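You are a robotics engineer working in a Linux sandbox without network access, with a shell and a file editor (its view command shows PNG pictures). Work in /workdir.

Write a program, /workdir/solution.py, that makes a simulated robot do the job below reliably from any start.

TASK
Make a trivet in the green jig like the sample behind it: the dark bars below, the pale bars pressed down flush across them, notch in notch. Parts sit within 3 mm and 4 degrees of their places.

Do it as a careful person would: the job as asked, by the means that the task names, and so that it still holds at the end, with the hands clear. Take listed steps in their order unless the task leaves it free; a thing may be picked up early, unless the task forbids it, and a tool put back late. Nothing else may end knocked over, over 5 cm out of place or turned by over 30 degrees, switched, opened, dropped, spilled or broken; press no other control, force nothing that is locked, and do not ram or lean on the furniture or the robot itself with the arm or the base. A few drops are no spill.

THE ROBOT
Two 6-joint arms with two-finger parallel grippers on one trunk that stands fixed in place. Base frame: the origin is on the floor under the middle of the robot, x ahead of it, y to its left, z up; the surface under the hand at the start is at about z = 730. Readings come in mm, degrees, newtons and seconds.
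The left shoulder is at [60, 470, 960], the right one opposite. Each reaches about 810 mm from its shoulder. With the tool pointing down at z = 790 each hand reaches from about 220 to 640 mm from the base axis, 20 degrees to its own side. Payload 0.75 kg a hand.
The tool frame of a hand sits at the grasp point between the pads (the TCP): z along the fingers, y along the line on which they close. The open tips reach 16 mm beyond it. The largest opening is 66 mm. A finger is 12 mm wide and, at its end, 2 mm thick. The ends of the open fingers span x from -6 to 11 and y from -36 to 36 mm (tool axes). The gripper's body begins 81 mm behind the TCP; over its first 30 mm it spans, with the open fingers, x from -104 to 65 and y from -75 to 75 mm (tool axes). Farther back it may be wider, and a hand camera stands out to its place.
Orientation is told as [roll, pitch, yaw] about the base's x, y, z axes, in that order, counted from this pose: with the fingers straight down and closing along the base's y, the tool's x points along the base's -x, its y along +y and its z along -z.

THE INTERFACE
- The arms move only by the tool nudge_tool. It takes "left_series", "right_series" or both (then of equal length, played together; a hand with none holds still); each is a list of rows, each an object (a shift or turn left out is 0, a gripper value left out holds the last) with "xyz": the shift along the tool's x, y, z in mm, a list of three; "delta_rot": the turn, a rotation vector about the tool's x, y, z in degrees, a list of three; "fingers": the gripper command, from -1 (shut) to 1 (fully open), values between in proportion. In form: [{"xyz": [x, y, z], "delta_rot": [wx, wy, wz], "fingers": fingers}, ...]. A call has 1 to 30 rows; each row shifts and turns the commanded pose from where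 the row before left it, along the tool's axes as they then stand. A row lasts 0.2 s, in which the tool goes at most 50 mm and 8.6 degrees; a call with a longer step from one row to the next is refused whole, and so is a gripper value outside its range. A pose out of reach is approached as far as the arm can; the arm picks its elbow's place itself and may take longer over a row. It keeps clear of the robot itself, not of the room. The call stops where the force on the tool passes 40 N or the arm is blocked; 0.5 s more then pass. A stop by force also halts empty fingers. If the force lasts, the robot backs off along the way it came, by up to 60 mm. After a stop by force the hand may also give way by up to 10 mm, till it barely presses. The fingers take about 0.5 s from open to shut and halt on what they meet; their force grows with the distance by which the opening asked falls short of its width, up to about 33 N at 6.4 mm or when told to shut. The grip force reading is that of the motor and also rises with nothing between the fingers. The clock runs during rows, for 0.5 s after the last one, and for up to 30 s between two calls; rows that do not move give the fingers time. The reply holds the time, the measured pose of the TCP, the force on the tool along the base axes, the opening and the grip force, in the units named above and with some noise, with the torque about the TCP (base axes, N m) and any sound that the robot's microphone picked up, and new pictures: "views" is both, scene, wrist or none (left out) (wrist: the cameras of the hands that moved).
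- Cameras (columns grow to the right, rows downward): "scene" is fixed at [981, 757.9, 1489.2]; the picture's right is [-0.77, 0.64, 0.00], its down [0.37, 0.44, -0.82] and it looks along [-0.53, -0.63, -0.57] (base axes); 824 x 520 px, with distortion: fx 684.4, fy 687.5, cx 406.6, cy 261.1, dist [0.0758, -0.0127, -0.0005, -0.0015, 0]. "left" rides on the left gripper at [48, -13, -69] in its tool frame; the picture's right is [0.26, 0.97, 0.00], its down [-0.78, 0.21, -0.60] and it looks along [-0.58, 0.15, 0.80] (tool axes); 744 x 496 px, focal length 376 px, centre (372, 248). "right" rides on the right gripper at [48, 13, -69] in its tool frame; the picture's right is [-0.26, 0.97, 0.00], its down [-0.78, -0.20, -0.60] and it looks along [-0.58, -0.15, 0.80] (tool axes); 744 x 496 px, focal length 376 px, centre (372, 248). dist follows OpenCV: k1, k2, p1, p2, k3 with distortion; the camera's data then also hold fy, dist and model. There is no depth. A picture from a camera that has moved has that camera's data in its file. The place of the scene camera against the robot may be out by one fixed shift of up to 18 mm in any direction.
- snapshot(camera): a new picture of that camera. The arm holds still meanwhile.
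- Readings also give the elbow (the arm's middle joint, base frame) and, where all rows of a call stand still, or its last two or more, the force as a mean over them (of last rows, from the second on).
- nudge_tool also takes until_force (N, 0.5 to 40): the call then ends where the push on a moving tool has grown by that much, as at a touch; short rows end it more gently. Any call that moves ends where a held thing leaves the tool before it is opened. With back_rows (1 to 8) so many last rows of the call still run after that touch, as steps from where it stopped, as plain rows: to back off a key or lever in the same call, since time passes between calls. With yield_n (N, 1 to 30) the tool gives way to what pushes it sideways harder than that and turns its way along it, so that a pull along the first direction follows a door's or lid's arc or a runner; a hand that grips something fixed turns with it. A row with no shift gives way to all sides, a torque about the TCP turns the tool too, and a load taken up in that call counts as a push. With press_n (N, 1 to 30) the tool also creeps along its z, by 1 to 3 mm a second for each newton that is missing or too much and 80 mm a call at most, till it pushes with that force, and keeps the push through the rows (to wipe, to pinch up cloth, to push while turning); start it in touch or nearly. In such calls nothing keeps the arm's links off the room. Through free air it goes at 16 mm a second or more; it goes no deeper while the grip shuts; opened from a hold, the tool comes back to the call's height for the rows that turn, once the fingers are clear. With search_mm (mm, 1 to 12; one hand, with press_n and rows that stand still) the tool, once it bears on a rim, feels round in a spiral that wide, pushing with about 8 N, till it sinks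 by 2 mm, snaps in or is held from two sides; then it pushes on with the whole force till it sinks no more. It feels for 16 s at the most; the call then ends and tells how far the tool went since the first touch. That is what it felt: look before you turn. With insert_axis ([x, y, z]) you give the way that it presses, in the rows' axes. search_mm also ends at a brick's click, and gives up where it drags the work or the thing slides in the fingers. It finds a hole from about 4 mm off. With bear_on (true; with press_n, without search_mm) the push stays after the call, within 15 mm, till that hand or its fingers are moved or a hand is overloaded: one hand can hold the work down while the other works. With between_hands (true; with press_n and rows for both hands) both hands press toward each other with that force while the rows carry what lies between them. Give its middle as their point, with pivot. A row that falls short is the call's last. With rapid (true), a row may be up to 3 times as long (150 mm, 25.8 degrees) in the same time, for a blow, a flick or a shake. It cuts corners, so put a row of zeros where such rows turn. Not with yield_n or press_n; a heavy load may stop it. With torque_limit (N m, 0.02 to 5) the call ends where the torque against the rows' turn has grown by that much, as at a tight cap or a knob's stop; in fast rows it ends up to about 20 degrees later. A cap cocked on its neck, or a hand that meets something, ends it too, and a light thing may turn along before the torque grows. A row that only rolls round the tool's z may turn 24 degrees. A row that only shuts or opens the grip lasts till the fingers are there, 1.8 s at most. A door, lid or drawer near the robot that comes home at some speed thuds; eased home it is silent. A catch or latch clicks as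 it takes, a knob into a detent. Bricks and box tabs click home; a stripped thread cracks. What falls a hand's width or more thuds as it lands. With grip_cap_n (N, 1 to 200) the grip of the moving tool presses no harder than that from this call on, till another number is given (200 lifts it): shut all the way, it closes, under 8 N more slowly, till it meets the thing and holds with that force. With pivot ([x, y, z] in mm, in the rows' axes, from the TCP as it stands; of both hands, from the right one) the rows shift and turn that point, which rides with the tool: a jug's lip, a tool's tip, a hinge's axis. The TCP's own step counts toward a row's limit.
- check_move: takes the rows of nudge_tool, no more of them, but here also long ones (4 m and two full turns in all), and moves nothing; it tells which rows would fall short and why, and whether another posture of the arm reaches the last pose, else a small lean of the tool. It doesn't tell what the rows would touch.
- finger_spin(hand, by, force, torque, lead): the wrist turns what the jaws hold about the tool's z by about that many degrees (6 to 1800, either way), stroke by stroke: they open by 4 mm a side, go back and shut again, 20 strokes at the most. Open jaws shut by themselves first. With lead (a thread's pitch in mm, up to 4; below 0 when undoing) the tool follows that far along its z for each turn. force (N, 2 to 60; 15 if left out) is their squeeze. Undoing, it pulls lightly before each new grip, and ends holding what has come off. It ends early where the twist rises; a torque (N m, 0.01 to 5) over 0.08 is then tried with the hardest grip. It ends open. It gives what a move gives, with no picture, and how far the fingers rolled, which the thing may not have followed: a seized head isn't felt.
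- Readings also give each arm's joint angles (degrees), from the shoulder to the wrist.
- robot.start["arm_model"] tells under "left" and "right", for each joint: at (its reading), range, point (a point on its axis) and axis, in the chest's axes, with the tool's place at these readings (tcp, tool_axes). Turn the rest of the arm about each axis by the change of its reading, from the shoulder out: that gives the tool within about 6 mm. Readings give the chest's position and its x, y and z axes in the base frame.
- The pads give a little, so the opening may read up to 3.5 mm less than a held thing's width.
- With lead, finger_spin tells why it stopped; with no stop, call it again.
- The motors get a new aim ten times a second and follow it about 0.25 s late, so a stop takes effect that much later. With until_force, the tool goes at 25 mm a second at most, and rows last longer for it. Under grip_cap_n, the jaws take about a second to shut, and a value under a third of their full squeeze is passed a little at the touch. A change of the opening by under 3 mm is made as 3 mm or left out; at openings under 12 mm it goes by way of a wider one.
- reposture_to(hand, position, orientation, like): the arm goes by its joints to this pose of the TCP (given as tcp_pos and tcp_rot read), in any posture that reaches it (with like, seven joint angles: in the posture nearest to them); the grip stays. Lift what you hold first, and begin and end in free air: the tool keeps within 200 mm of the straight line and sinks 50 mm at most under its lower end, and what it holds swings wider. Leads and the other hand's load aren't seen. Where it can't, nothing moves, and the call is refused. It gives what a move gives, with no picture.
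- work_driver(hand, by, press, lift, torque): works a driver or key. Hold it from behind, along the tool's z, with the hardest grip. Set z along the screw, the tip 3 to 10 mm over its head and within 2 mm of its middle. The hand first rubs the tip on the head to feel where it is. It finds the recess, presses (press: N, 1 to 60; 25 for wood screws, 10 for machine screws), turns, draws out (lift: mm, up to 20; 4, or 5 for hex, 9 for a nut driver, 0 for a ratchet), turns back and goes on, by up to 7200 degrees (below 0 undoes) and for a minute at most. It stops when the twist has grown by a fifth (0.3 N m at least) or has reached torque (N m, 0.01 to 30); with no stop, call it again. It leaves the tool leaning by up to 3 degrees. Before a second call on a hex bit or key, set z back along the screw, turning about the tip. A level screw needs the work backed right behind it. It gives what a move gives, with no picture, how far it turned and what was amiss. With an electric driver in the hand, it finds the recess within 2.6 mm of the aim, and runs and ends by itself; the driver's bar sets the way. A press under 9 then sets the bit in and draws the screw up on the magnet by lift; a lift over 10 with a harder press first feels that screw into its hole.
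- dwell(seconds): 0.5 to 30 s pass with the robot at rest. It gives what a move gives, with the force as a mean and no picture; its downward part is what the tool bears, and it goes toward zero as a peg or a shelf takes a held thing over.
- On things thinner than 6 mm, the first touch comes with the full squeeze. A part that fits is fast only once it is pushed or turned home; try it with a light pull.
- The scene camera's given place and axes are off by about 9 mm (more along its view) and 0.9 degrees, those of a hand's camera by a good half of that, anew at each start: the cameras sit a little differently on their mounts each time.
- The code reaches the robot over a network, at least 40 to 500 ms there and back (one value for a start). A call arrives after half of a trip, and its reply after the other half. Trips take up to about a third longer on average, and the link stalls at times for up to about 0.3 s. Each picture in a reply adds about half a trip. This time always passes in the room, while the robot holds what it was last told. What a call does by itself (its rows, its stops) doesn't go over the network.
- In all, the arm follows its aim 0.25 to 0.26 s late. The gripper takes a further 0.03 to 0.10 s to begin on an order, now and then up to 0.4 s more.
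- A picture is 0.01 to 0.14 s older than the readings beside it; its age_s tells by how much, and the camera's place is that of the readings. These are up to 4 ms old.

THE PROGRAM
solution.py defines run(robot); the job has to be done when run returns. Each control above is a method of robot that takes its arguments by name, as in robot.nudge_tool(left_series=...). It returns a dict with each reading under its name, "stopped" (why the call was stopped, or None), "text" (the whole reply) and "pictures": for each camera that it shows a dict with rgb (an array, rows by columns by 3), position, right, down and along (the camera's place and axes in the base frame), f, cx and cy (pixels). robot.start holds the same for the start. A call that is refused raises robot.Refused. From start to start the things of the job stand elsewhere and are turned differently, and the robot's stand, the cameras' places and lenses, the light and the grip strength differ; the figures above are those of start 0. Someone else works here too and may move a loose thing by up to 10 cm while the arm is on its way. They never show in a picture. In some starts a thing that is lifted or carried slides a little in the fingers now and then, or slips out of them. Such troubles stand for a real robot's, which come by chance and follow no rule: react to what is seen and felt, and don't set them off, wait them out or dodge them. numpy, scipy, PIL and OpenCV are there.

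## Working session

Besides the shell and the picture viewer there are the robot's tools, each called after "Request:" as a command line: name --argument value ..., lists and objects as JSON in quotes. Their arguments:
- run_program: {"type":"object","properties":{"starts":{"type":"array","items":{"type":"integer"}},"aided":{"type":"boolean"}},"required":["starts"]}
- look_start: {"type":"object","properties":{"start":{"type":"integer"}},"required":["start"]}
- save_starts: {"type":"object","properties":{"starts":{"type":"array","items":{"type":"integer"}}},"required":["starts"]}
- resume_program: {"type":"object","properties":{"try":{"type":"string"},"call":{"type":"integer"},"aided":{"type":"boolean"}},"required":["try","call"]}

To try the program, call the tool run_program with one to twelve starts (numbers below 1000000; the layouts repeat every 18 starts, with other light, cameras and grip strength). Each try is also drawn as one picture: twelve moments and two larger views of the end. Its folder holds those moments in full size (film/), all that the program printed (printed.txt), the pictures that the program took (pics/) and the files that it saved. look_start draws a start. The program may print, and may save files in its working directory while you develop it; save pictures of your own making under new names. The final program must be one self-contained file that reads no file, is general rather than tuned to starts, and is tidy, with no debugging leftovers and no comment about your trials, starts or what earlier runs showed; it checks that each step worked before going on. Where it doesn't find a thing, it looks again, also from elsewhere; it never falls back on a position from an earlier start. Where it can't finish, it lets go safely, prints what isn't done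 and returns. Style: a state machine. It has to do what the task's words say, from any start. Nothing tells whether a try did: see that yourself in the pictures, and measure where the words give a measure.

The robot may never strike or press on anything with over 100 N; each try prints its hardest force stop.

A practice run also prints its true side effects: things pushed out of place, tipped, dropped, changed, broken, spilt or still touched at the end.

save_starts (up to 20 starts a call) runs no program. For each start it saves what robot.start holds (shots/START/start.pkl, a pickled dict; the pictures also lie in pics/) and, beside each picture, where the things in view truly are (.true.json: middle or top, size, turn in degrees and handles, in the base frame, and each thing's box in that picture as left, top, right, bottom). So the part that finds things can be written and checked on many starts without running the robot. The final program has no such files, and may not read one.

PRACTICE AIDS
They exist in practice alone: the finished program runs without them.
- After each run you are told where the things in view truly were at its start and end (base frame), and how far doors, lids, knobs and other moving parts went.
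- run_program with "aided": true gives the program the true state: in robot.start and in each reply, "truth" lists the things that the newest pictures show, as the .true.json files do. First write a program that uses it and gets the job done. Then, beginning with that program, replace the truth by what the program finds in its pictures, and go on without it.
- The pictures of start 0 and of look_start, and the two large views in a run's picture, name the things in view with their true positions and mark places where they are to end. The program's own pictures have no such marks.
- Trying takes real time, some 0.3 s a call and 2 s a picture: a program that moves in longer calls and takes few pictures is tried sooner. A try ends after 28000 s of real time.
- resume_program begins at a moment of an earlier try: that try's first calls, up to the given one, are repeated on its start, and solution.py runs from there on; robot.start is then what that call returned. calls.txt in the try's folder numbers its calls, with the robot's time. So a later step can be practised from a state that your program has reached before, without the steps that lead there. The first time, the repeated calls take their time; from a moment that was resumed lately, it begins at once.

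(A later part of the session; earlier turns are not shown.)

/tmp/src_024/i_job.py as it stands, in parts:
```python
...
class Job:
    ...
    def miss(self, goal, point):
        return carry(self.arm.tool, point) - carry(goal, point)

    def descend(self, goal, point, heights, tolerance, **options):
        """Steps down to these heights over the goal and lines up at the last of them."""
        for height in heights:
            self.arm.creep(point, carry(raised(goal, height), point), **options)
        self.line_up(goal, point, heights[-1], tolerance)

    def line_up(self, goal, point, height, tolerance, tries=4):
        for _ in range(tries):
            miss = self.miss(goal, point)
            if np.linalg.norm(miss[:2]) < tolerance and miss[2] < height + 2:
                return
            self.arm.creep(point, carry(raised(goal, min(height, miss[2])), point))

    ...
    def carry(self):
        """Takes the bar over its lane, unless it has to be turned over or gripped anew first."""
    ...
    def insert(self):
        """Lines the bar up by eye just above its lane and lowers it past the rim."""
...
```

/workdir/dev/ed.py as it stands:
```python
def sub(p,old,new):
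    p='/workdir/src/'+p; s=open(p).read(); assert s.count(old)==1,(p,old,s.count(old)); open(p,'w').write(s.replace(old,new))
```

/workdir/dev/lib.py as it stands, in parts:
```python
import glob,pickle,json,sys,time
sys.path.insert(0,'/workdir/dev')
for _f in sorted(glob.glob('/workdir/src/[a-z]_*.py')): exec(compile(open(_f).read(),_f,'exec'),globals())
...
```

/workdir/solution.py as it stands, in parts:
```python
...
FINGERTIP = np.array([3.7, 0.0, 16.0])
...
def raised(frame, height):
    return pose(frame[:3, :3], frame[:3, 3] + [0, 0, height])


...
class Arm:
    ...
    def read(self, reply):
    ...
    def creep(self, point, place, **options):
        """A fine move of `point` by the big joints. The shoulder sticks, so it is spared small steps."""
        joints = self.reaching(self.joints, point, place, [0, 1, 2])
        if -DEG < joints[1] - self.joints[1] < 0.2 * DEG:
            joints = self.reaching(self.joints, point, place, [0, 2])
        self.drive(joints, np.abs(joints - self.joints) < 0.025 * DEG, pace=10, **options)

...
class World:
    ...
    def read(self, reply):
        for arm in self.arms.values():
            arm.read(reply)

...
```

```bash
cd /workdir; cat src/i_job.py
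```

```text
# ---------------------------------------------------------------- the job

State = enum.Enum("State", "SURVEY SEARCH CHOOSE APPROACH GRASP CARRY HAND_OVER LAY_DOWN INSERT PUSH_IN RELEASE "
                           "INSPECT STRAIGHTEN PRESS VERIFY RECOVER FINISH DONE")


class Job:
    """The state machine: each state is the method of that name, which returns the next state."""

    # Views of the table: place from the jig's middle (ahead, outward), the hand's heading and its distance.
    SIGHTS = ((0, 0, -40, 380), (60, 230, 0, 340), (0, 60, 180, 280), (-150, 200, 180, 330),
              (-170, 220, -90, 330), (-170, 90, -90, 330), (50, 220, -90, 350), (50, 300, 180, 350),
              (-60, 330, -45, 360), (140, 180, -30, 330), (-170, -40, -135, 350))
    # Doubts about a bar's pose: none, nudged on the table, steady in the fingers, in its lane.
    UNMOVED = np.zeros(6)
    NUDGED = spread([3, 3, 0], [0, 0, 2])
    STEADY = spread([0.1, 0, 0.1], [0.1, 0.1, 0])
    SEATED = spread([0.5, 0.5, 3], [1, 1, 0.5])
    # Aims for a bar that is going in, in the order of trying: mm away from the shoulder, as the arm gives that way.
    AIMS = (-0.6, -2.0, 1.6)
    # The share of its outline that a bar in its lane has to show: as it is let go, and among the other bars.
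    CLEAR_ALONE, CLEAR_AMONG = {DARK: 0.55, PALE: 0.72}, {DARK: 0.3, PALE: 0.8}
    # How many choices of a bar and setbacks there may be in all before the job is given up.
    PATIENCE = 55

    def __init__(self, robot):
        self.world = World(robot)
        self.plan = self.arm = self.bar = self.gripped_face = self.clear_look = None
        self.effort = self.attempts = self.reviews = 0
        self.faults = []

    def run(self):
        state = State.SURVEY
        while state is not State.DONE:
            try:
                state = getattr(self, state.name.lower())()
            except Stopped as reason:
                print("Setback in %s: %s" % (state.name, reason))
                self.effort += 1
                state = State.RECOVER if self.effort < self.PATIENCE + 15 else State.DONE
        for bar in self.world.bars:
            if bar.lane is None or bar in self.faults:
                print("Not done: the %s is not in its place." % bar.name)

    # Moving and looking.

    def other(self, arm):
        return next(other for other in self.world.arms.values() if other is not arm)

    def take_up(self, arm):
        """Makes this the working arm and parks any other out of its way."""
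        for other in self.world.arms.values():
            tool = pose(hand_axes(-0.3 * other.outward, 0), (290, 440 * other.outward, 960))
            if other is not arm and np.linalg.norm(other.tool[:3, 3] - tool[:3, 3]) > 40:
                self.lift(other)
                other.move(tool, opening=FULL_OPENING)
        self.arm = arm

    @staticmethod
    def lift(arm, height=LIFT, **options):
        """Raises the hand straight up until it and its load are this far above the finished trivet."""
        rise = TABLE_Z + PLATE_HEIGHT + BAR_HEIGHT + height - carry(arm.tool, arm.extremes())[:, 2].min()
        if rise > 8 or options:
            tool = raised(arm.tool, max(rise, 0))
            joints = arm.joints_for(tool)
            if joints is None:
                joints = arm.reaching(arm.joints, FINGERTIP, carry(tool, FINGERTIP), [0, 1, 2])
            arm.drive(joints, pace=20, learn=False, **options)

    def look_at(self, arms, place, heading, distance, gaze=STEEP):
        """A picture of a place by one of these hands, facing about along `heading`; None if out of reach."""
        _, joints, arm = min(((*vantage(arm, place, heading, distance, gaze), arm) for arm in arms),
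                             key=lambda option: option[0] + 0.25 * (option[2] is not self.arm))
        if joints is None:
            return None
        self.take_up(arm)
        self.lift(arm)
        arm.drive(joints, opening=FULL_OPENING, look=True)
        return arm.view

    def sight(self, arm, ahead, outward, heading, distance):
        place = carry(self.world.jig.pose, [ahead, outward * arm.outward, 0])
        return self.look_at([arm], place, heading * arm.outward * DEG, distance)

    def miss(self, goal, point):
        return carry(self.arm.tool, point) - carry(goal, point)

    def descend(self, goal, point, heights, tolerance, **options):
        """Steps down to these heights over the goal and lines up at the last of them."""
        for height in heights:
            self.arm.creep(point, carry(raised(goal, height), point), **options)
        self.line_up(goal, point, heights[-1], tolerance)

    def line_up(self, goal, point, height, tolerance, tries=4):
        for _ in range(tries):
            miss = self.miss(goal, point)
            if np.linalg.norm(miss[:2]) < tolerance and miss[2] < height + 2:
                return
            self.arm.creep(point, carry(raised(goal, min(height, miss[2])), point))

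    # Finding things.

    def missing(self):
        return [bar for bar in self.world.bars if not bar.known]

    def jig_views(self):
        self.take_up(None)
        yield self.world.overview()
        for arm, ahead, outward in itertools.product(self.world.arms.values(), (480, 380), (0, 150)):
            yield self.look_at([arm], np.array([ahead, outward * arm.outward, TABLE_Z]), -0.7 * arm.outward, 420)

    def fit_camera(self, arm):
        """Learns how the camera sits from its fingers, seen in several lights, as glare may hide one of their edges."""
        world = self.world
        views = [world.view(arm.side, world.robot.start)] + [self.sight(arm, *sight) for sight in self.SIGHTS[1:3]]
        world.absorb(list(filter(None, views)), [arm], None, 50)

    def survey(self):
        """Finds the jig, the sample and the bars, and learns each arm's errors on the way."""
        world = self.world
        for view in filter(None, self.jig_views()):
            if find_jig(world, view):
                find_sample(world, view)
                break
        else:
            print("The jig was not found.")
            return State.FINISH
        for side in SIDES[::-1]:
            arm = world.arms[side]
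            self.fit_camera(arm)
            for view in filter(None, (self.sight(arm, *sight) for sight in self.SIGHTS[:4])):
                world.register(view)
                find_sample(world, view)
                find_bars(world, view)
                world.absorb([view])
        return State.CHOOSE

    def search_views(self):
        """Pictures of where the missing bars last were, then of the whole table, then of each part of it."""
        for bar, heading in itertools.product(self.missing(), np.array([0, 180, 90, -90]) * DEG):
            if bar.last_place is not None and not bar.known:
                yield self.look_at(self.world.arms.values(), bar.last_place, heading, 360)
        self.take_up(None)
        yield self.world.overview()
        for side in SIDES[::1 if self.missing()[0].material == DARK else -1]:
            for sight in self.SIGHTS[4:] + self.SIGHTS[:4]:
                yield self.sight(self.world.arms[side], *sight)

    def search(self):
        """Looks for the missing bars, which may have been moved or may have fallen."""
        world, tried = self.world, []
        for view in filter(None, self.search_views()):
            world.absorb([view])
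            find_bars(world, view)
            world.pin(view)
            for bar, frame in stray_strips(world, view):
                if sum(other is bar and np.linalg.norm(place - frame[:2, 3]) < 25 for other, place in tried) < 2:
                    tried.append((bar, frame[:2, 3]))
                    bar.known = self.examine(bar, frame, view)
                    if bar.known and self.settle(bar):
                        self.bar = bar
                        return self.way_home()
            if not self.missing():
                break
        for bar in self.missing():
            bar.searches += 1
        return State.CHOOSE

    def examine(self, bar, frame, first):
        """Looks at a strip of wood from more sides, to learn whether it is the bar and which way up it lies."""
        world, views = self.world, [first]
        for heading in yaw_of(frame) + np.array([90, -90, 130, -50]) * DEG:
            world.put(bar, frame, np.zeros(6))
            view = self.look_at(world.arms.values(), frame[:3, 3], heading, 280, OBLIQUE)
            if view is None:
                break
            world.absorb([view], [self.arm, world.jig] + [other for other in world.bars if other is not bar])
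            world.pin(view)
            views.append(view)
            if len(views) > 2:
                agreement = fit_stray(world, views, bar, frame)
                if agreement > 0.9 - 0.05 * len(views) or agreement < 0.45:
                    return agreement > 0.45
        return False

    def settle(self, bar):
        """Takes a bar that was found near the table to lie flat on it; tells whether it has fallen into a lane."""
        world, face = self.world, face_frame(bar.pose)
        level = TABLE_Z + section(bar.pose)[1] / 2
        if np.abs(carry(face, bar.ends)[:, 2] - level).max() < 4 and face[2, 2] > np.cos(15 * DEG):
            flat = flat_pose(*face[:2, 3], level, yaw_of(face))
            world.put(bar, flat @ inverse(quarter_turn(bar.pose)), self.NUDGED)
            world.absorb([self.arm.view])
        if bar.material == DARK or self.next_material() == PALE:
            standing = bar.pose[2, 2] > np.cos(15 * DEG) and not bar.jams
            for lane in free_lanes(world, bar):
                beside, above = misfit(world, bar, lane)
                if is_wedged(world, bar, lane) or standing and beside < 2.5 and above < self.rim(bar) - 2:
                    bar.lane = lane
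        return bar.lane is not None

    # Taking a bar.

    def next_material(self):
        return next((bar.material for bar in self.world.bars if bar.lane is None), None)

    def choose(self):
        """Picks the next bar to move; the dark ones all go in before the first pale one."""
        self.effort += 1
        if self.next_material() is None:
            return State.VERIFY
        if self.effort > self.PATIENCE or any(bar.jams > 5 for bar in self.world.bars):
            return State.FINISH
        searches = min((bar.searches for bar in self.missing()), default=np.inf)
        self.plan = next_transfer(self.world, self.next_material()) if searches else None
        if self.plan is None:
            return State.SEARCH if searches < 3 else State.FINISH
        self.bar, self.attempts = self.plan.bar, 0
        return State.APPROACH

    def pick_goal(self):
        return face_frame(self.bar.pose) @ self.plan.pick @ self.plan.grip

    def still_there(self, widths):
        """Whether the bar is seen where it was, and so plainly that no missing bar can be lying on it."""
        world, view, bar = self.world, self.arm.view, self.bar
        agreement = world.follow(view, bar, widths)
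        if agreement > 0.8 and bar.last_place is not None:
            return True
        return agreement > 0.7 * bool(self.missing()) and ends_fit(world, view, bar)

    def approach(self):
        """Comes over the bar and makes sure that it still lies there."""
        arm, bar = self.plan.arm, self.bar
        self.take_up(arm)
        self.lift(arm)
        arm.move(raised(self.pick_goal(), 85), opening=50, look=True)
        if self.still_there((self.NUDGED, 3 * self.NUDGED)):
            arm.hover(self.pick_goal(), FINGERTIP, 32, look=True)
            if self.still_there((self.UNMOVED, self.NUDGED)):
                return State.GRASP
        bar.failed_grips.append((arm.side, self.plan.grip))
        bar.lose()
        return State.CHOOSE

    def close_on(self, arm, face, skew):
        """Shuts the fingers on the bar, up to `skew` degrees off this face, and takes it to sit square in them."""
        bar = self.bar
        arm.grip(0)
        if not -3.5 < arm.opening + 1 - section(face)[0] < 3 + skew / 4:
            raise Stopped("the fingers did not close on the bar")
        held = inverse(arm.tool) @ bar.pose @ face
        square = pose(turn([0, np.pi + pitch_in_hand(held), 0]), held[:3, 3] * [1, 0, 1])
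        doubt = spread([0.7, 0.4, 1 + skew / 10], [1.5 + skew / 4, 1 + skew / 10, 0.7])
        self.gripped_face, self.clear_look, bar.jams = face, None, 0
        self.world.put(bar, square @ inverse(face), doubt, arm)

    def grasp(self):
        arm, bar, goal = self.arm, self.bar, self.pick_goal()
        self.descend(goal, FINGERTIP, [17], 2.5, opening=section(bar.pose)[0] + GRASP_ROOM)
        self.descend(goal, FINGERTIP, [6, 0], 1.4)
        if self.miss(goal, FINGERTIP)[2] > 3.5:
            raise Stopped("the fingers did not get down beside the bar")
        face = quarter_turn(bar.pose) @ flat_pose(0, 0, 0, np.pi * (self.plan.pick[0, 0] < 0))
        self.close_on(arm, face, abs(self.plan.pick[2, 1]) / DEG)
        arm.move(raised(arm.tool, LIFT), pace=20, look=True)
        return State.CARRY

    # With a bar in the hand.

    def watch_load(self):
        """Finds how the bar now sits in the fingers; false if the picture does not show it."""
        world, view, bar = self.world, self.arm.view, self.bar
        if self.arm.opening < 9:
            raise Stopped("the bar has slipped out")
        held, steady = bar.value, self.clear_look and looks_the_same(world, view, self.clear_look, bar)
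        agreement = world.follow(view, bar, [self.STEADY, slide(held)] + [3 * slide(held)] * (not steady))
        if agreement < 0.7 and not steady:
            guesses = [pose(place=(0, 0, sunk)) @ swung(held, angle)
                       for angle in np.arange(-90, 91, 10) * DEG for sunk in (0, 7)]
            agreement = world.refit([view], bar, [(guess, slide(guess)) for guess in guesses],
                                    max(agreement + 0.15, 0.77), 0.9) or agreement
        if agreement > 0.75:
            self.clear_look = view
        return agreement > 0

    def place_goal(self):
        target = seat(self.world, self.bar.material, self.plan.lane)
        return target @ self.plan.place @ inverse(self.bar.value @ self.gripped_face)

    def fit_to_insert(self):
        """Whether the bar, as it is seen to sit in the fingers, can go into its lane."""
        if not self.watch_load() or self.plan.lane is None:
            return False
        things, goal = boxes(self.world), self.place_goal()
        grip_depth = BAR_HEIGHT / 2 - carry(inverse(self.bar.value), FINGERTIP)[2]
        return (self.arm.chain.slack(self.arm.joints_for(goal)) > -DEG and 2 < grip_depth < BAR_HEIGHT + 1
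                and finger_room(raised(goal, 4.5), BAR_WIDTH + 4, things) > 0
                and distances(carry(goal, HAND_CORNERS[:-1]), things).min() > 3)

    def carry(self):
        """Takes the bar over its lane, unless it has to be turned over or gripped anew first."""
        fit = self.fit_to_insert()
        if self.attempts > 3 or self.effort > self.PATIENCE:
            return State.LAY_DOWN
        if not is_upright(self.gripped_face):
            return State.HAND_OVER
        if not fit:
            if self.plan.lane is not None:
                self.bar.failed_grips.append((self.arm.side, self.plan.grip))
            return State.LAY_DOWN
        self.arm.move(raised(self.place_goal(), LIFT), look=True)
        return State.INSERT

    def hand_over(self):
        """Turns the bar by a quarter: the other hand takes it at right angles to this one."""
        world, bar, giver, taker = self.world, self.bar, self.arm, self.other(self.arm)
        chosen = meeting(world, bar, self.gripped_face, taker)
        if chosen is None:
            return State.LAY_DOWN
        self.lift(giver, 80)
        giver.move(chosen.tool, look=True)
        before = bar.value
        if not self.watch_load() or np.abs(carry(bar.value, bar.ends) - carry(before, bar.ends)).max() > 12:
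            raise Stopped("the bar has moved in the fingers")
        try:
            for distance in (80, 32):
                taker.move(backed(bar.pose @ chosen.face @ chosen.grip, distance), opening=40, look=True)
                if not world.follow(taker.view, bar, (self.STEADY, slide(bar.value))):
                    raise Stopped("the other hand does not see the bar")
            for distance in (14, 4, 0):
                taker.creep(FINGERTIP, carry(backed(bar.pose @ chosen.face @ chosen.grip, distance), FINGERTIP))
            self.close_on(taker, chosen.face, 6)
        finally:
            holder, idle = bar.arm, self.other(bar.arm)
            self.arm = holder
            idle.grip(40)
            idle.move(backed(idle.tool, 70), pace=15)
            self.take_up(holder)
        taker.send([], look=True)
        return State.CARRY

    def lay_down(self):
        """Lays the bar on bare table, for the other arm or for a new grip."""
        arm, bar = self.arm, self.bar
        rest, goal = resting_place(self.world, bar, self.gripped_face, self.plan.spot)
        self.plan = self.plan._replace(lane=None, spot=rest)
        self.lift(arm, 35)
        hanging = max(TABLE_Z - carry(goal, arm.extremes())[:, 2].min(), 0)
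        arm.move(raised(goal, LIFT + hanging), look=True)
        self.watch_load()
        arm.hover(goal, FINGERTIP, 16, pace=12)
        for height in (6, 0):
            arm.creep(FINGERTIP, carry(raised(goal, height), FINGERTIP), learn=height > 0)
        arm.push(arm.reading_for(goal), FINGERTIP, 3)
        return State.RELEASE

    @staticmethod
    def rim(bar):
        """The height over its place at which a bar first meets the holders or the dark bars."""
        return HOLDER_HEIGHT if bar.material == DARK else BAR_HEIGHT

    def heights_left(self):
        """How far above its place the held bar still is at each of its outer notches."""
        goal, bar = self.place_goal(), self.bar
        return np.array([self.miss(goal, carry(bar.value, [along, 0, 0]))[2]
                         for along in notch_places(bar.length)[[0, -1]]])

    def in_line(self):
        return np.linalg.norm(self.miss(self.place_goal(), self.bar.value[:3, 3])[:2]) < 5

    def engaged(self):
        """Whether the held bar is so far in that lifting it might pull the trivet apart."""
        return self.in_line() and self.heights_left().min() < 6.5 and self.heights_left().mean() < 8

    def bear_down(self, goal, force):
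        """Pushes on the held bar if it has entered its lane and is not home yet."""
        if self.in_line() and 2 < self.heights_left().mean() < BAR_HEIGHT / 2 + 3:
            self.arm.push(self.arm.reading_for(goal), self.bar.value[:3, 3], force)

    def aimed(self, shift):
        goal = self.place_goal()
        outward = np.r_[(goal[:3, 3] - self.arm.chain.shoulder)[:2], 0, 0, 0, 0]
        return nudged(goal, shift * outward / np.linalg.norm(outward))

    def insert(self):
        """Lines the bar up by eye just above its lane and lowers it past the rim."""
        arm, bar, rim = self.arm, self.bar, self.rim(self.bar)
        for height in (28, 15, None):
            if not self.fit_to_insert() or not height and np.ptp(self.heights_left()) > 10:
                raise Stopped("the bar has moved in the fingers")
            if height:
                arm.hover(raised(self.place_goal(), rim / 2), bar.value[:3, 3], rim / 2 + height, look=True)
        goal, middle = self.aimed(self.AIMS[0]), bar.value[:3, 3]
        self.descend(goal, middle, [rim + 9, rim + 3.5], 1.0)
        for depth in (5, 9):
            arm.creep(middle, carry(raised(goal, rim - depth), middle), learn=False)
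            if self.heights_left().mean() < rim - 2.2:
                return State.PUSH_IN
        raise Stopped("the bar rests on the rim")

    def push_in(self):
        """Pushes the bar in. Where it hangs in the mouths of the notches, it is eased off and aimed a little aside."""
        arm, middle, mouth = self.arm, self.bar.value[:3, 3], BAR_HEIGHT / 2
        for number, goal in enumerate(map(self.aimed, self.AIMS)):
            if number:
                arm.creep(middle, carry(raised(goal, mouth + 4), middle), learn=False)
            if self.heights_left().mean() > mouth:
                self.line_up(goal, middle, mouth + 4, 1.0, tries=2)
                arm.creep(middle, carry(raised(goal, mouth - 3), middle), learn=False)
            self.bear_down(goal, 5)
            if np.abs(self.heights_left() - mouth).max() > 2.5:
                self.bear_down(goal, 10)
                break
        if not self.engaged():
            raise Stopped("the bar did not go down")
        return State.RELEASE

    def release(self):
        world, arm, bar = self.world, self.arm, self.bar
        width = arm.opening
        if width < 9:
            raise Stopped("the bar has slipped out")
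        with contextlib.suppress(Stopped):
            arm.push(arm.joints, FINGERTIP, 2)
        arm.grip(width + GRASP_ROOM)
        if arm.opening < width + 7:
            arm.grip(width + GRASP_ROOM + 4)
        bar.lane = self.plan.lane
        if bar.lane is None:
            world.put(bar, self.plan.spot, self.NUDGED)
        else:
            world.put(bar, seat(world, bar.material, bar.lane), self.SEATED)
        self.lift(arm, 15)
        self.lift(arm, 65, opening=FULL_OPENING, look=True)
        return State.INSPECT

    # With the bar let go.

    def inspect(self):
        """Sees whether the bar lies as it should now that the fingers are off it."""
        world, view, bar = self.world, self.arm.view, self.bar
        if bar.lane is None:
            if self.attempts or world.follow(view, bar, (self.UNMOVED, 2 * self.NUDGED)) < 0.6:
                bar.lose()
            return State.VERIFY if self.attempts > 1 else State.CHOOSE
        guesses = [(bar.value, self.UNMOVED), (bar.value, spread(3, 2))]
        guesses += [(raised(bar.value, 5) @ rolled(roll * DEG), spread(2, 3)) for roll in (15, -15, 30, -30)]
        seen = world.refit([view], bar, guesses, self.CLEAR_ALONE[bar.material], 0.85, 0.08)
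        if seen and (misfit(world, bar, bar.lane)[0] < 2.8 or is_wedged(world, bar, bar.lane)):
            return self.way_home()
        bar.lose()
        return State.CHOOSE

    def way_home(self):
        askew = self.bar.pose[2, 2] < np.cos(14 * DEG)
        return State.STRAIGHTEN if askew and self.bar.jams < 2 else State.PRESS

    def straighten(self):
        """Rights a bar that is stuck askew in its lane by shutting the fingers on it there."""
        world, bar = self.world, self.bar
        bar.jams += 1
        home = seat(world, bar.material, bar.lane)
        plans = [transfer(world, arm, bar, home, bar.lane) for arm in world.arms.values()]
        self.plan = min(filter(None, plans), key=lambda plan: plan.cost, default=None)
        if self.plan is None:
            return State.PRESS
        arm, goal = self.plan.arm, home @ self.plan.place @ self.plan.grip
        self.take_up(arm)
        self.lift(arm)
        arm.move(raised(goal, LIFT), opening=50, look=True)
        world.absorb([arm.view])
        arm.hover(goal, FINGERTIP, 32)
        self.descend(goal, FINGERTIP, [22], 2, opening=BAR_HEIGHT + GRASP_ROOM)
        self.descend(goal, FINGERTIP, [10, 4], 1.4)
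        arm.grip(0)
        arm.push(arm.reading_for(goal), FINGERTIP, 5)
        return State.RELEASE

    def press(self):
        """Presses the bar home with the shut fingertips and feels whether it lies flush at both ends.

        If it stands a little proud, it is pressed harder and all along, from its lower end on."""
        world, bar = self.world, self.bar
        home = seat(world, bar.material, bar.lane)
        tooth = min(1.5 * PITCH, bar.length / 2 - 8)
        offsets = notch_places(bar.length) if bar.material == PALE else (-tooth, tooth)
        places = sorted(carry(home, block(offsets, [0], [BAR_HEIGHT / 2])),
                        key=lambda place: np.linalg.norm(place - self.arm.chain.shoulder))
        ends = places[0], places[-1]
        heights = self.press_along(ends, 17)
        if heights and max(heights) > 1.5 and min(heights) < 7:
            heights = self.press_along(places if heights[0] < heights[1] else places[::-1], 24)
            heights = heights and self.press_along(ends, 17)
        self.lift(self.arm)
        if heights and max(heights) < 3.5:
            bar.jams = 0
            world.put(bar, home, self.SEATED)
        else:
            bar.jams += 1
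            bar.lose()
        return State.CHOOSE

    def press_along(self, places, force):
        """How far above each place the fingertips stay; None as soon as they feel that the bar is not in its lane."""
        heights = []
        for place in places:
            heights.append(self.press_on(place, force))
            if not -4 < heights[-1] < 12:
                return None
        return heights

    def press_on(self, place, force):
        """Presses on a place, if a hand reaches it, and tells how far above it the fingertips stayed."""
        way = pressing_pose(self.world, place, self.arm)
        if way is None:
            return 0.0
        arm, goal, point = way
        turning = np.linalg.norm(twist_between(arm.tool, goal)[3:])
        if arm is not self.arm or arm.opening > 5 or turning > 0.3:
            self.take_up(arm)
            self.lift(arm)
            arm.move(raised(goal, 45), opening=0, look=True)
            self.world.absorb([arm.view])
        arm.hover(goal, point, 20)
        self.descend(goal, point, [11], 2)
        height = self.miss(goal, point)[2]
        if height < 16:
            with contextlib.suppress(Stopped):
                arm.push(arm.reading_for(goal), point, force)
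            height = self.miss(goal, point)[2]
        arm.move(raised(goal, 22), learn=False)
        return height

    def verify(self):
        """Looks over the bars in the jig from both sides; those that do not lie right are to be looked at anew."""
        world = self.world
        seen = {bar: 0.0 for bar in world.bars if bar.lane is not None}
        for bar in seen:
            world.put(bar, seat(world, bar.material, bar.lane), self.SEATED)
        for arm in (self.arm, self.other(self.arm)):
            for view in filter(None, (self.sight(arm, 0, 0, heading, 260) for heading in (-135, -45))):
                world.register(view)
                seen = {bar: max(share, world.agreement([view], bar)) for bar, share in seen.items()}
        self.faults = []
        for bar, share in seen.items():
            beside, above = misfit(world, bar, bar.lane)
            felt_flush = is_covered(world, bar) or self.reviews > 0
            if share < self.CLEAR_AMONG[bar.material] or beside > 2.5 or above > 2.5 + 2 * felt_flush:
                self.faults.append(bar)
        free = [bar for bar in self.faults if not is_covered(world, bar)]
        self.reviews += self.next_material() is None
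        if self.reviews > 2 or len(self.faults) - len(free) > 3:
            return State.FINISH
        for bar in free:
            bar.lose()
        return State.FINISH if self.next_material() is None else State.CHOOSE

    def recover(self):
        """Gets the hand clear after a setback and goes on from what it now holds."""
        arm, bar = self.arm, self.bar
        if arm is None:
            return State.SURVEY if bar is None else State.CHOOSE
        if bar and bar.arm and arm.opening > 9:
            if self.plan.lane is not None and self.engaged():
                return State.RELEASE
            self.attempts += 1
            if self.attempts > 7:
                self.plan = self.plan._replace(lane=None, spot=bar.pose)
                return State.RELEASE
            self.lift(arm, 45, look=True)
            return State.CARRY
        if self.plan and bar.known and bar.lane is None:
            if bar.arm is None:
                bar.failed_grips.append((arm.side, self.plan.grip))
            bar.lose()
        self.plan = None
        if arm.opening > 5:
            arm.grip(min(max(arm.opening + 8, BAR_WIDTH + GRASP_ROOM), FULL_OPENING))
        self.lift(arm)
        if bar is None:
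            return State.SURVEY
        return State.CHOOSE if bar.lane is None else State.PRESS

    def finish(self):
        self.take_up(None)
        return State.DONE


def run(robot):
    Job(robot).run()
```

```bash
cd /workdir; cat src/a_head.py src/e_arm.py
```

```text
"""Builds the cross-lap trivet in the green jig.

The arms are soft and their readings are off, so the work goes by eye: the outlines of the jig, the bars and the
fingers are matched to each picture, which corrects one shared estimate of where things are and of the errors of
the arms and the cameras.

Job, at the end of the file, is the state machine. After SURVEY it takes each bar, the dark ones first, through

    CHOOSE, APPROACH, GRASP, CARRY, INSERT, PUSH_IN, RELEASE, INSPECT, PRESS

and ends with VERIFY and FINISH. On the side, SEARCH finds a bar that is gone, LAY_DOWN sets one down for a new
grip or the other arm, HAND_OVER turns one that has fallen over, STRAIGHTEN rights one that sticks askew, and
RECOVER follows any step that went wrong.

Lengths are in mm and angles in radians. Poses are 4 x 4 matrices in the base frame.
"""
import contextlib
import enum
import itertools
from collections import namedtuple

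import cv2
import numpy as np
from scipy.spatial import ConvexHull
from scipy.spatial.transform import Rotation

DEG = np.pi / 180
SIDES = ("left", "right")
TABLE, GREEN, WHITE, DARK, PALE, BLACK = range(6)
HIDDEN = -1

TABLE_Z = 730.0
PLATE_HALF = np.array([127.7, 111.8])
PLATE_HEIGHT = 12.0
HOLDER_HEIGHT = 8.2
PITCH = 38.0
BAR_WIDTH, BAR_HEIGHT = 14.0, 18.0
NOTCH_WIDTH, NOTCH_CHAMFER = 15.0, 1.5
LANE_LENGTHS = (124.0, 190.0, 218.0, 190.0, 124.0)
FINGERTIP = np.array([3.7, 0.0, 16.0])
FULL_OPENING = 66.0
HAND_CORNERS = np.array([(x, y, -81) for x in (-30, 15, 58) for y in (-76, -38, 0, 38, 76)]
                        + [(x, y, -48) for x in (-24, 31) for y in (-42, 42)]
                        + [(-104, y, -97) for y in (-24, 24)] + [(48, 0, -64), FINGERTIP], float)
CHEST_FRONT, CHEST_TOP = 174.0, 850.0


# ---------------------------------------------------------------- poses

def turn(vector):
    return cv2.Rodrigues(np.asarray(vector, float))[0]


def turn_vector(rotation):
    return Rotation.from_matrix(rotation).as_rotvec()


def pose(rotation=np.eye(3), place=(0, 0, 0)):
    result = np.eye(4)
    result[:3, :3], result[:3, 3] = rotation, place
    return result


def flat_pose(x, y, z, yaw=0.0):
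    return pose(turn([0, 0, yaw]), (x, y, z))


def rolled(angle):
    return pose(turn([angle, 0, 0]))


def inverse(frame):
    return pose(frame[:3, :3].T, -frame[:3, :3].T @ frame[:3, 3])


def carry(frame, points):
    return np.asarray(points) @ frame[:3, :3].T + frame[:3, 3]


def nudged(frame, twist):
    """The frame shifted by twist[:3] and turned about its own origin by twist[3:]."""
    return pose(turn(twist[3:]) @ frame[:3, :3], frame[:3, 3] + twist[:3])


def raised(frame, height):
    return pose(frame[:3, :3], frame[:3, 3] + [0, 0, height])


def backed(tool, distance):
    return tool @ pose(place=(0, 0, -distance))


def yaw_of(frame):
    return np.arctan2(frame[1, 0], frame[0, 0])


def twist_between(start, end):
    return np.r_[end[:3, 3] - start[:3, 3], turn_vector(end[:3, :3] @ start[:3, :3].T)]


def lever(arm):
    """Matrix that moves the reference point of a twist by `arm`."""
    x, y, z = arm
    result = np.eye(6)
    result[:3, 3:] = [[0, z, -y], [-z, 0, x], [y, -x, 0]]
    return result


def spread(shift, angle):
    """Six standard deviations from those of the shift (mm) and of the turn (degrees)."""
    return np.r_[np.ones(3) * shift, np.ones(3) * angle * DEG]


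# ---------------------------------------------------------------- arms

class Chain:
    """The kinematics of one arm, as its readings count."""

    JOINTS = [0, 1, 3, 4, 5, 6]

    def __init__(self, start, side):
        model, chest = start["arm_model"][side], np.array(start["chest position"]).round()
        self.home = np.array(model["at"])[self.JOINTS] * DEG
        self.limits = np.array(model["range"])[self.JOINTS] * DEG
        self.points = np.array(model["point"])[self.JOINTS] + chest
        axes = np.array(model["axis"])[self.JOINTS]
        self.axes = axes / np.linalg.norm(axes, axis=1)[:, None]
        self.tool = pose(Rotation.from_matrix(np.array(model["tool_axes"]).T).as_matrix(), model["tcp"] + chest)
        self.shoulder = self.points[1]

    def solve(self, joints):
        """The tool's pose, the Jacobian at the TCP and a point on each joint's axis."""
        rotation, shift, axes, points = np.eye(3), np.zeros(3), [], []
        for axis, point, angle in zip(self.axes, self.points, joints - self.home):
            axes.append(rotation @ axis)
            points.append(rotation @ point + shift)
            rotation = rotation @ turn(axis * angle)
            shift = points[-1] - rotation @ point
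        tool, axes, points = pose(rotation, shift) @ self.tool, np.array(axes), np.array(points)
        return tool, np.vstack([np.cross(axes, tool[:3, 3] - points).T, axes.T]), points

    def forward(self, joints):
        return self.solve(joints)[0]

    def guess(self, tool):
        """Joint angles near those of the elbow-up posture for this pose; None beyond the arm's length."""
        upper, fore = (np.linalg.norm(self.points[b] - self.points[a]) for a, b in ((1, 2), (2, 4)))

        def angles(wrist):
            x, y, z = wrist - self.shoulder
            span = np.linalg.norm([x, y, z])
            bend = np.arccos(np.clip((span ** 2 - upper ** 2 - fore ** 2) / (2 * upper * fore), -1, 1))
            return np.array([np.arctan2(y, x) * self.axes[0, 2], np.arccos(z / span) - bend / 2, bend])

        wrist = tool[:3, 3] - np.linalg.norm(self.tool[:3, 3] - self.points[4]) * tool[:3, 2]
        if np.linalg.norm(wrist - self.shoulder) > upper + fore - 1:
            return None
        joints = np.r_[self.home[:3] + angles(wrist) - angles(self.points[4]), 0, np.pi / 2, 0]
        joints[4] = np.pi - joints[1] - joints[2]
        level = self.forward(joints)
        x, y, _ = level[:3, :3].T @ tool[:3, 0]
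        joints[5] = np.arctan2(y, x) * np.sign(self.axes[5] @ self.tool[:3, 2])
        return joints

    def backward(self, tool, joints=None):
        """Joint angles for this pose, or None."""
        joints = self.guess(tool) if joints is None else joints
        for _ in range(0 if joints is None else 25):
            now, jacobian, _ = self.solve(joints)
            step = np.linalg.lstsq(jacobian, twist_between(now, tool), rcond=None)[0]
            largest = np.abs(step).max()
            joints = joints + step / max(1.0, largest / 0.3)
            if largest < 1e-5:
                joints[5] = (joints[5] + np.pi) % (2 * np.pi) - np.pi
                return joints
        return None

    def slack(self, joints):
        """The least angle left to a joint's end, a stretched elbow or a straight wrist."""
        if joints is None:
            return -np.inf
        return min((joints - self.limits[:, 0]).min(), (self.limits[:, 1] - joints).min(),
                   (joints[2] - 20 * DEG) / 2, joints[4] - 12 * DEG)


class Stopped(Exception):
    """A move ended early."""


class Arm:
    """One arm: where its tool truly is, and moves that allow for its soft, sticking joints."""

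    WOBBLE = spread(1.1, 0.2)
    FRICTION = np.array([0.13, 1.1, 0.25, 0.15, 0.15, 0.15]) * DEG
    WRIST = np.arange(6) >= 3
    STIFFNESS = np.array([43, 265, 227, 10, 37, 10]) * 1000.0

    def __init__(self, world, side):
        start, belief = world.robot.start, world.belief
        self.world, self.side = world, side
        self.chain = Chain(start, side)
        self.offsets = belief.add(Numbers(6), np.array([1.3, 1.3, 1.3, 3, 3, 3]) * DEG)
        self.sag = belief.add(Numbers(6), np.array([0, 0.5, 0.7, 0.7, 0.7, 0]) * DEG)
        self.wobble = belief.add(Numbers(6), self.WOBBLE)
        self.joints = self.chain.home
        self.read(start)
        mount = inverse(self.chain.forward(self.joints)) @ told_pose(start["pictures"][side])
        self.camera = belief.add(Body(mount, arm=self), spread(4.5, 0.4))
        self.aim, self.view = self.joints.copy(), None
        self.droop = np.array([0, 0.7, 0, 0, 0.2, 0]) * DEG
        self.outward = 1 if side == "left" else -1

    def read(self, reply):
        before = self.joints
        told = pose(Rotation.from_euler("xyz", reply[self.side + "_tcp_rot"], degrees=True).as_matrix()
                    @ np.diag([-1.0, 1.0, -1.0]), reply[self.side + "_tcp_pos"])
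        coarse = np.array(reply[self.side + "_joint angles"])[Chain.JOINTS] * DEG
        tool, jacobian, _ = self.chain.solve(coarse)
        noise = spread(0.12, 0.07)
        system = np.vstack([jacobian / noise[:, None], np.eye(6) / (0.035 * DEG)])
        step = np.linalg.lstsq(system, np.r_[twist_between(tool, told) / noise, np.zeros(6)], rcond=None)[0]
        self.joints = coarse + np.clip(step, -0.1 * DEG, 0.1 * DEG)
        self.opening = reply[self.side + "_grip_width"]
        keep = 0.97 * np.exp(-np.linalg.norm(self.joints - before) / (30 * DEG))
        self.wobble.value = self.wobble.value * keep
        self.world.belief.loosen(self.wobble, self.WOBBLE * np.sqrt(1 - keep ** 2), keep)

    # Where the tool is.

    def load(self, joints):
        """Each joint's lever to the hand's weight, as a share of half a metre."""
        tool, jacobian, _ = self.chain.solve(joints)
        return -(lever(-110 * tool[:3, 2]) @ jacobian)[2] / 500

    def bent(self, joints):
        return self.offsets.value + self.sag.value * self.load(joints)

    def tool_at(self, joints):
        tool = self.chain.forward(joints + self.bent(joints))
        return nudged(raised(tool, self.world.stand.value[0]), self.wobble.value)

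    @property
    def tool(self):
        return self.tool_at(self.joints)

    def joints_for(self, tool):
        """The readings at which the tool truly has this pose, or None."""
        joints = self.chain.backward(raised(nudged(tool, -self.wobble.value), -self.world.stand.value[0]))
        return None if joints is None else joints - self.bent(joints - self.offsets.value)

    def motion(self, point, size):
        """The tool's twist about `point` per error of the believed quantities."""
        tool, jacobian, _ = self.chain.solve(self.joints + self.offsets.value)
        result = np.zeros((6, size))
        result[:, self.offsets.slot] = jacobian
        result[:, self.sag.slot] = jacobian * self.load(self.joints)
        result[:, self.wobble.slot] = np.eye(6)
        result[2, self.world.stand.slot] = 1
        return lever(point - tool[:3, 3]) @ result

    def extremes(self):
        """The corners of the hand and the ends of what it holds, in the tool frame."""
        return np.vstack([HAND_CORNERS] + [carry(bar.value, bar.ends) for bar in self.world.bars if bar.arm is self])

    def fingers(self, part):
        return [(FINGER_SOLIDS[sign][part], self.tool @ pose(place=(0, sign * self.opening / 2, 0)))
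                for sign in (-1, 1)]

    def bulk(self):
        """Rough shapes of the palm and the links, which hide things from other cameras."""
        points = self.chain.solve(self.joints + self.offsets.value)[2]
        shapes = [(PALM_SOLID, self.tool)]
        for a, b in ((points[1], points[2]), (points[2], points[4])):
            rotation = Rotation.align_vectors([b - a], [[0, 0, 1]])[0].as_matrix()
            shapes.append((LINK_SOLID, pose(rotation, a)))
        return shapes

    # Moves.

    def send(self, path, opening=None, rest=1, look=False):
        """Commands the joint angles in `path`, a row each, and rests; with `look` it then takes a picture."""
        rows, last = [], self.chain.forward(self.aim)
        for joints in path:
            tool = self.chain.forward(joints)
            step = inverse(last) @ tool
            rows.append({"xyz": step[:3, 3].tolist(), "delta_rot": (turn_vector(step[:3, :3]) / DEG).tolist()})
            last = tool
        rows += [{"xyz": [0, 0, 0]} for _ in range(rest)]
        if opening is not None:
            rows[0]["fingers"] = float(2 * opening / FULL_OPENING - 1)
        for first in range(0, len(rows), 30):
            options = {"views": "wrist"} if look and first + 30 >= len(rows) else {}
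            options[self.side + "_series"] = rows[first:first + 30]
            try:
                reply = self.world.robot.nudge_tool(**options)
            except self.world.robot.Refused as refusal:
                raise Stopped(refusal)
            self.world.read(reply)
            if reply["stopped"] or "out of reach" in reply["text"]:
                self.aim = self.joints.copy()
                raise Stopped(reply["stopped"] or "out of reach")
            self.aim = [self.aim, *path[:first + 30]][-1]
        if look:
            self.view = self.world.view(self.side, reply)

    def path_to(self, aim, pace):
        """Rows from the present aim to a new one that neither dip below the two nor cut into the chest."""
        aim = np.clip(aim, self.chain.limits[:, 0] + 0.3 * DEG, self.chain.limits[:, 1] - 0.3 * DEG)
        aim[2] = max(aim[2], 16 * DEG)
        points = self.extremes()
        first, last = (carry(self.chain.forward(joints), points) for joints in (self.aim, aim))
        room = min(chest_room(first), chest_room(last), 25)
        rates = np.array([self.chain.solve(self.aim + share * (aim - self.aim))[1] @ (aim - self.aim)
                          for share in np.linspace(0, 1, 5)])
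        count = int(max(np.linalg.norm(rates[:, :3], axis=1).max() / pace,
                        np.linalg.norm(rates[:, 3:], axis=1).max() / (7 * DEG), 0.01) + 0.999)
        path = []
        for share in np.arange(1, count + 1) / count:
            joints = self.aim + share * (aim - self.aim)
            tool, jacobian, _ = self.chain.solve(joints)
            passing = carry(tool, points)
            dip = max((1 - share) * first[:, 2].min() + share * last[:, 2].min() - passing[:, 2].min(), 0)
            inside = max(room - chest_room(passing + [0, 0, dip]), 0)
            joints[1] += (dip + inside) / jacobian[2, 1]
            path.append(joints)
        return path

    def drive(self, joints, still=False, pace=34, learn=True, **options):
        """One move to these readings. Joints marked `still` keep their present aim."""
        start = self.joints
        aim = np.where(still, self.aim, joints - self.droop + np.sign(joints - start) * self.FRICTION)
        self.send(self.path_to(aim, pace), **options)
        if learn:
            slid = np.abs(self.joints - start) > 0.12 * DEG
            self.droop += np.where(still, 0, np.where(slid, 0.85, 0.5 * ~self.WRIST)) * (self.joints - joints)

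    def reading_for(self, tool):
        joints = self.joints_for(tool)
        if joints is None:
            raise Stopped("out of reach")
        return joints

    def move(self, tool, **options):
        self.drive(self.reading_for(tool), **options)

    def reaching(self, joints, point, place, free):
        """Changes the `free` joints so that as many coordinates of the tool's `point` are those of `place`."""
        joints, count = joints.copy(), len(free)
        for _ in range(4):
            tool = self.tool_at(joints)
            jacobian = lever(tool[:3, :3] @ point) @ self.chain.solve(joints)[1]
            joints[free] += np.linalg.solve(jacobian[:count, free], (place - carry(tool, point))[:count])
        return joints

    def hover(self, goal, point, height, **options):
        """Brings `point` of the tool to `height` over where it is at `goal`, with the wrist set for the goal."""
        joints = self.reading_for(goal)
        still = self.WRIST & (np.abs(joints - self.joints) < 0.3 * DEG)
        joints = np.where(still, self.joints, joints)
        self.drive(self.reaching(joints, point, carry(raised(goal, height), point), [0, 1, 2]), still, **options)

    def creep(self, point, place, **options):
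        """A fine move of `point` by the big joints. The shoulder sticks, so it is spared small steps."""
        joints = self.reaching(self.joints, point, place, [0, 1, 2])
        if -DEG < joints[1] - self.joints[1] < 0.2 * DEG:
            joints = self.reaching(self.joints, point, place, [0, 2])
        self.drive(joints, np.abs(joints - self.joints) < 0.025 * DEG, pace=10, **options)

    def push(self, joints, point, force):
        """Aims so far beyond these readings that `point` bears down with this force."""
        tool, jacobian, _ = self.chain.solve(joints + self.offsets.value)
        jacobian = lever(tool[:3, :3] @ point) @ jacobian
        bend = -force * jacobian[2] / self.STIFFNESS
        aim = joints - self.droop + bend + np.clip(bend, -self.FRICTION, self.FRICTION)
        self.send(self.path_to(aim, 8))

    def grip(self, opening):
        self.send([], opening=opening, rest=2)


def chest_room(points):
    """How far the nearest of these points is from the slab that carries the arms."""
    return np.maximum(points[:, 0] - CHEST_FRONT, points[:, 2] - CHEST_TOP).min()
```

```bash
cd /workdir; python3 - <<'E'
import sys
sys.path.insert(0,'/workdir/dev')
from ed import sub
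sub('i_job.py','''        self.descend(goal, FINGERTIP, [6, 0], 1.4)
        if self.miss(goal, FINGERTIP)[2] > 3.5:
''','''        for height in (6, 0):
            arm.creep(FINGERTIP, carry(raised(goal, height), FINGERTIP))
        if self.miss(goal, FINGERTIP)[2] < 5.5:
            self.line_up(goal, FINGERTIP, 0, 1.4)
        if self.miss(goal, FINGERTIP)[2] > 3.5:
''')
E
diff src/i_job.py /tmp/src_024/i_job.py; cat src/[a-z]_*.py > solution.py; python3 -c "
import ast;ast.parse(open('/workdir/solution.py').read())"; wc -l solution.py; grep -n "print(\|open(\|pickle\|truth\|imwrite\|sleep" solution.py
```

```text
262,265c262
<         for height in (6, 0):
<             arm.creep(FINGERTIP, carry(raised(goal, height), FINGERTIP))
<         if self.miss(goal, FINGERTIP)[2] < 5.5:
<             self.line_up(goal, FINGERTIP, 0, 1.4)
---
>         self.descend(goal, FINGERTIP, [6, 0], 1.4)
2046 solution.py
1490:                print("Setback in %s: %s" % (state.name, reason))
1495:                print("Not done: the %s is not in its place." % bar.name)
1578:            print("The jig was not found.")
```

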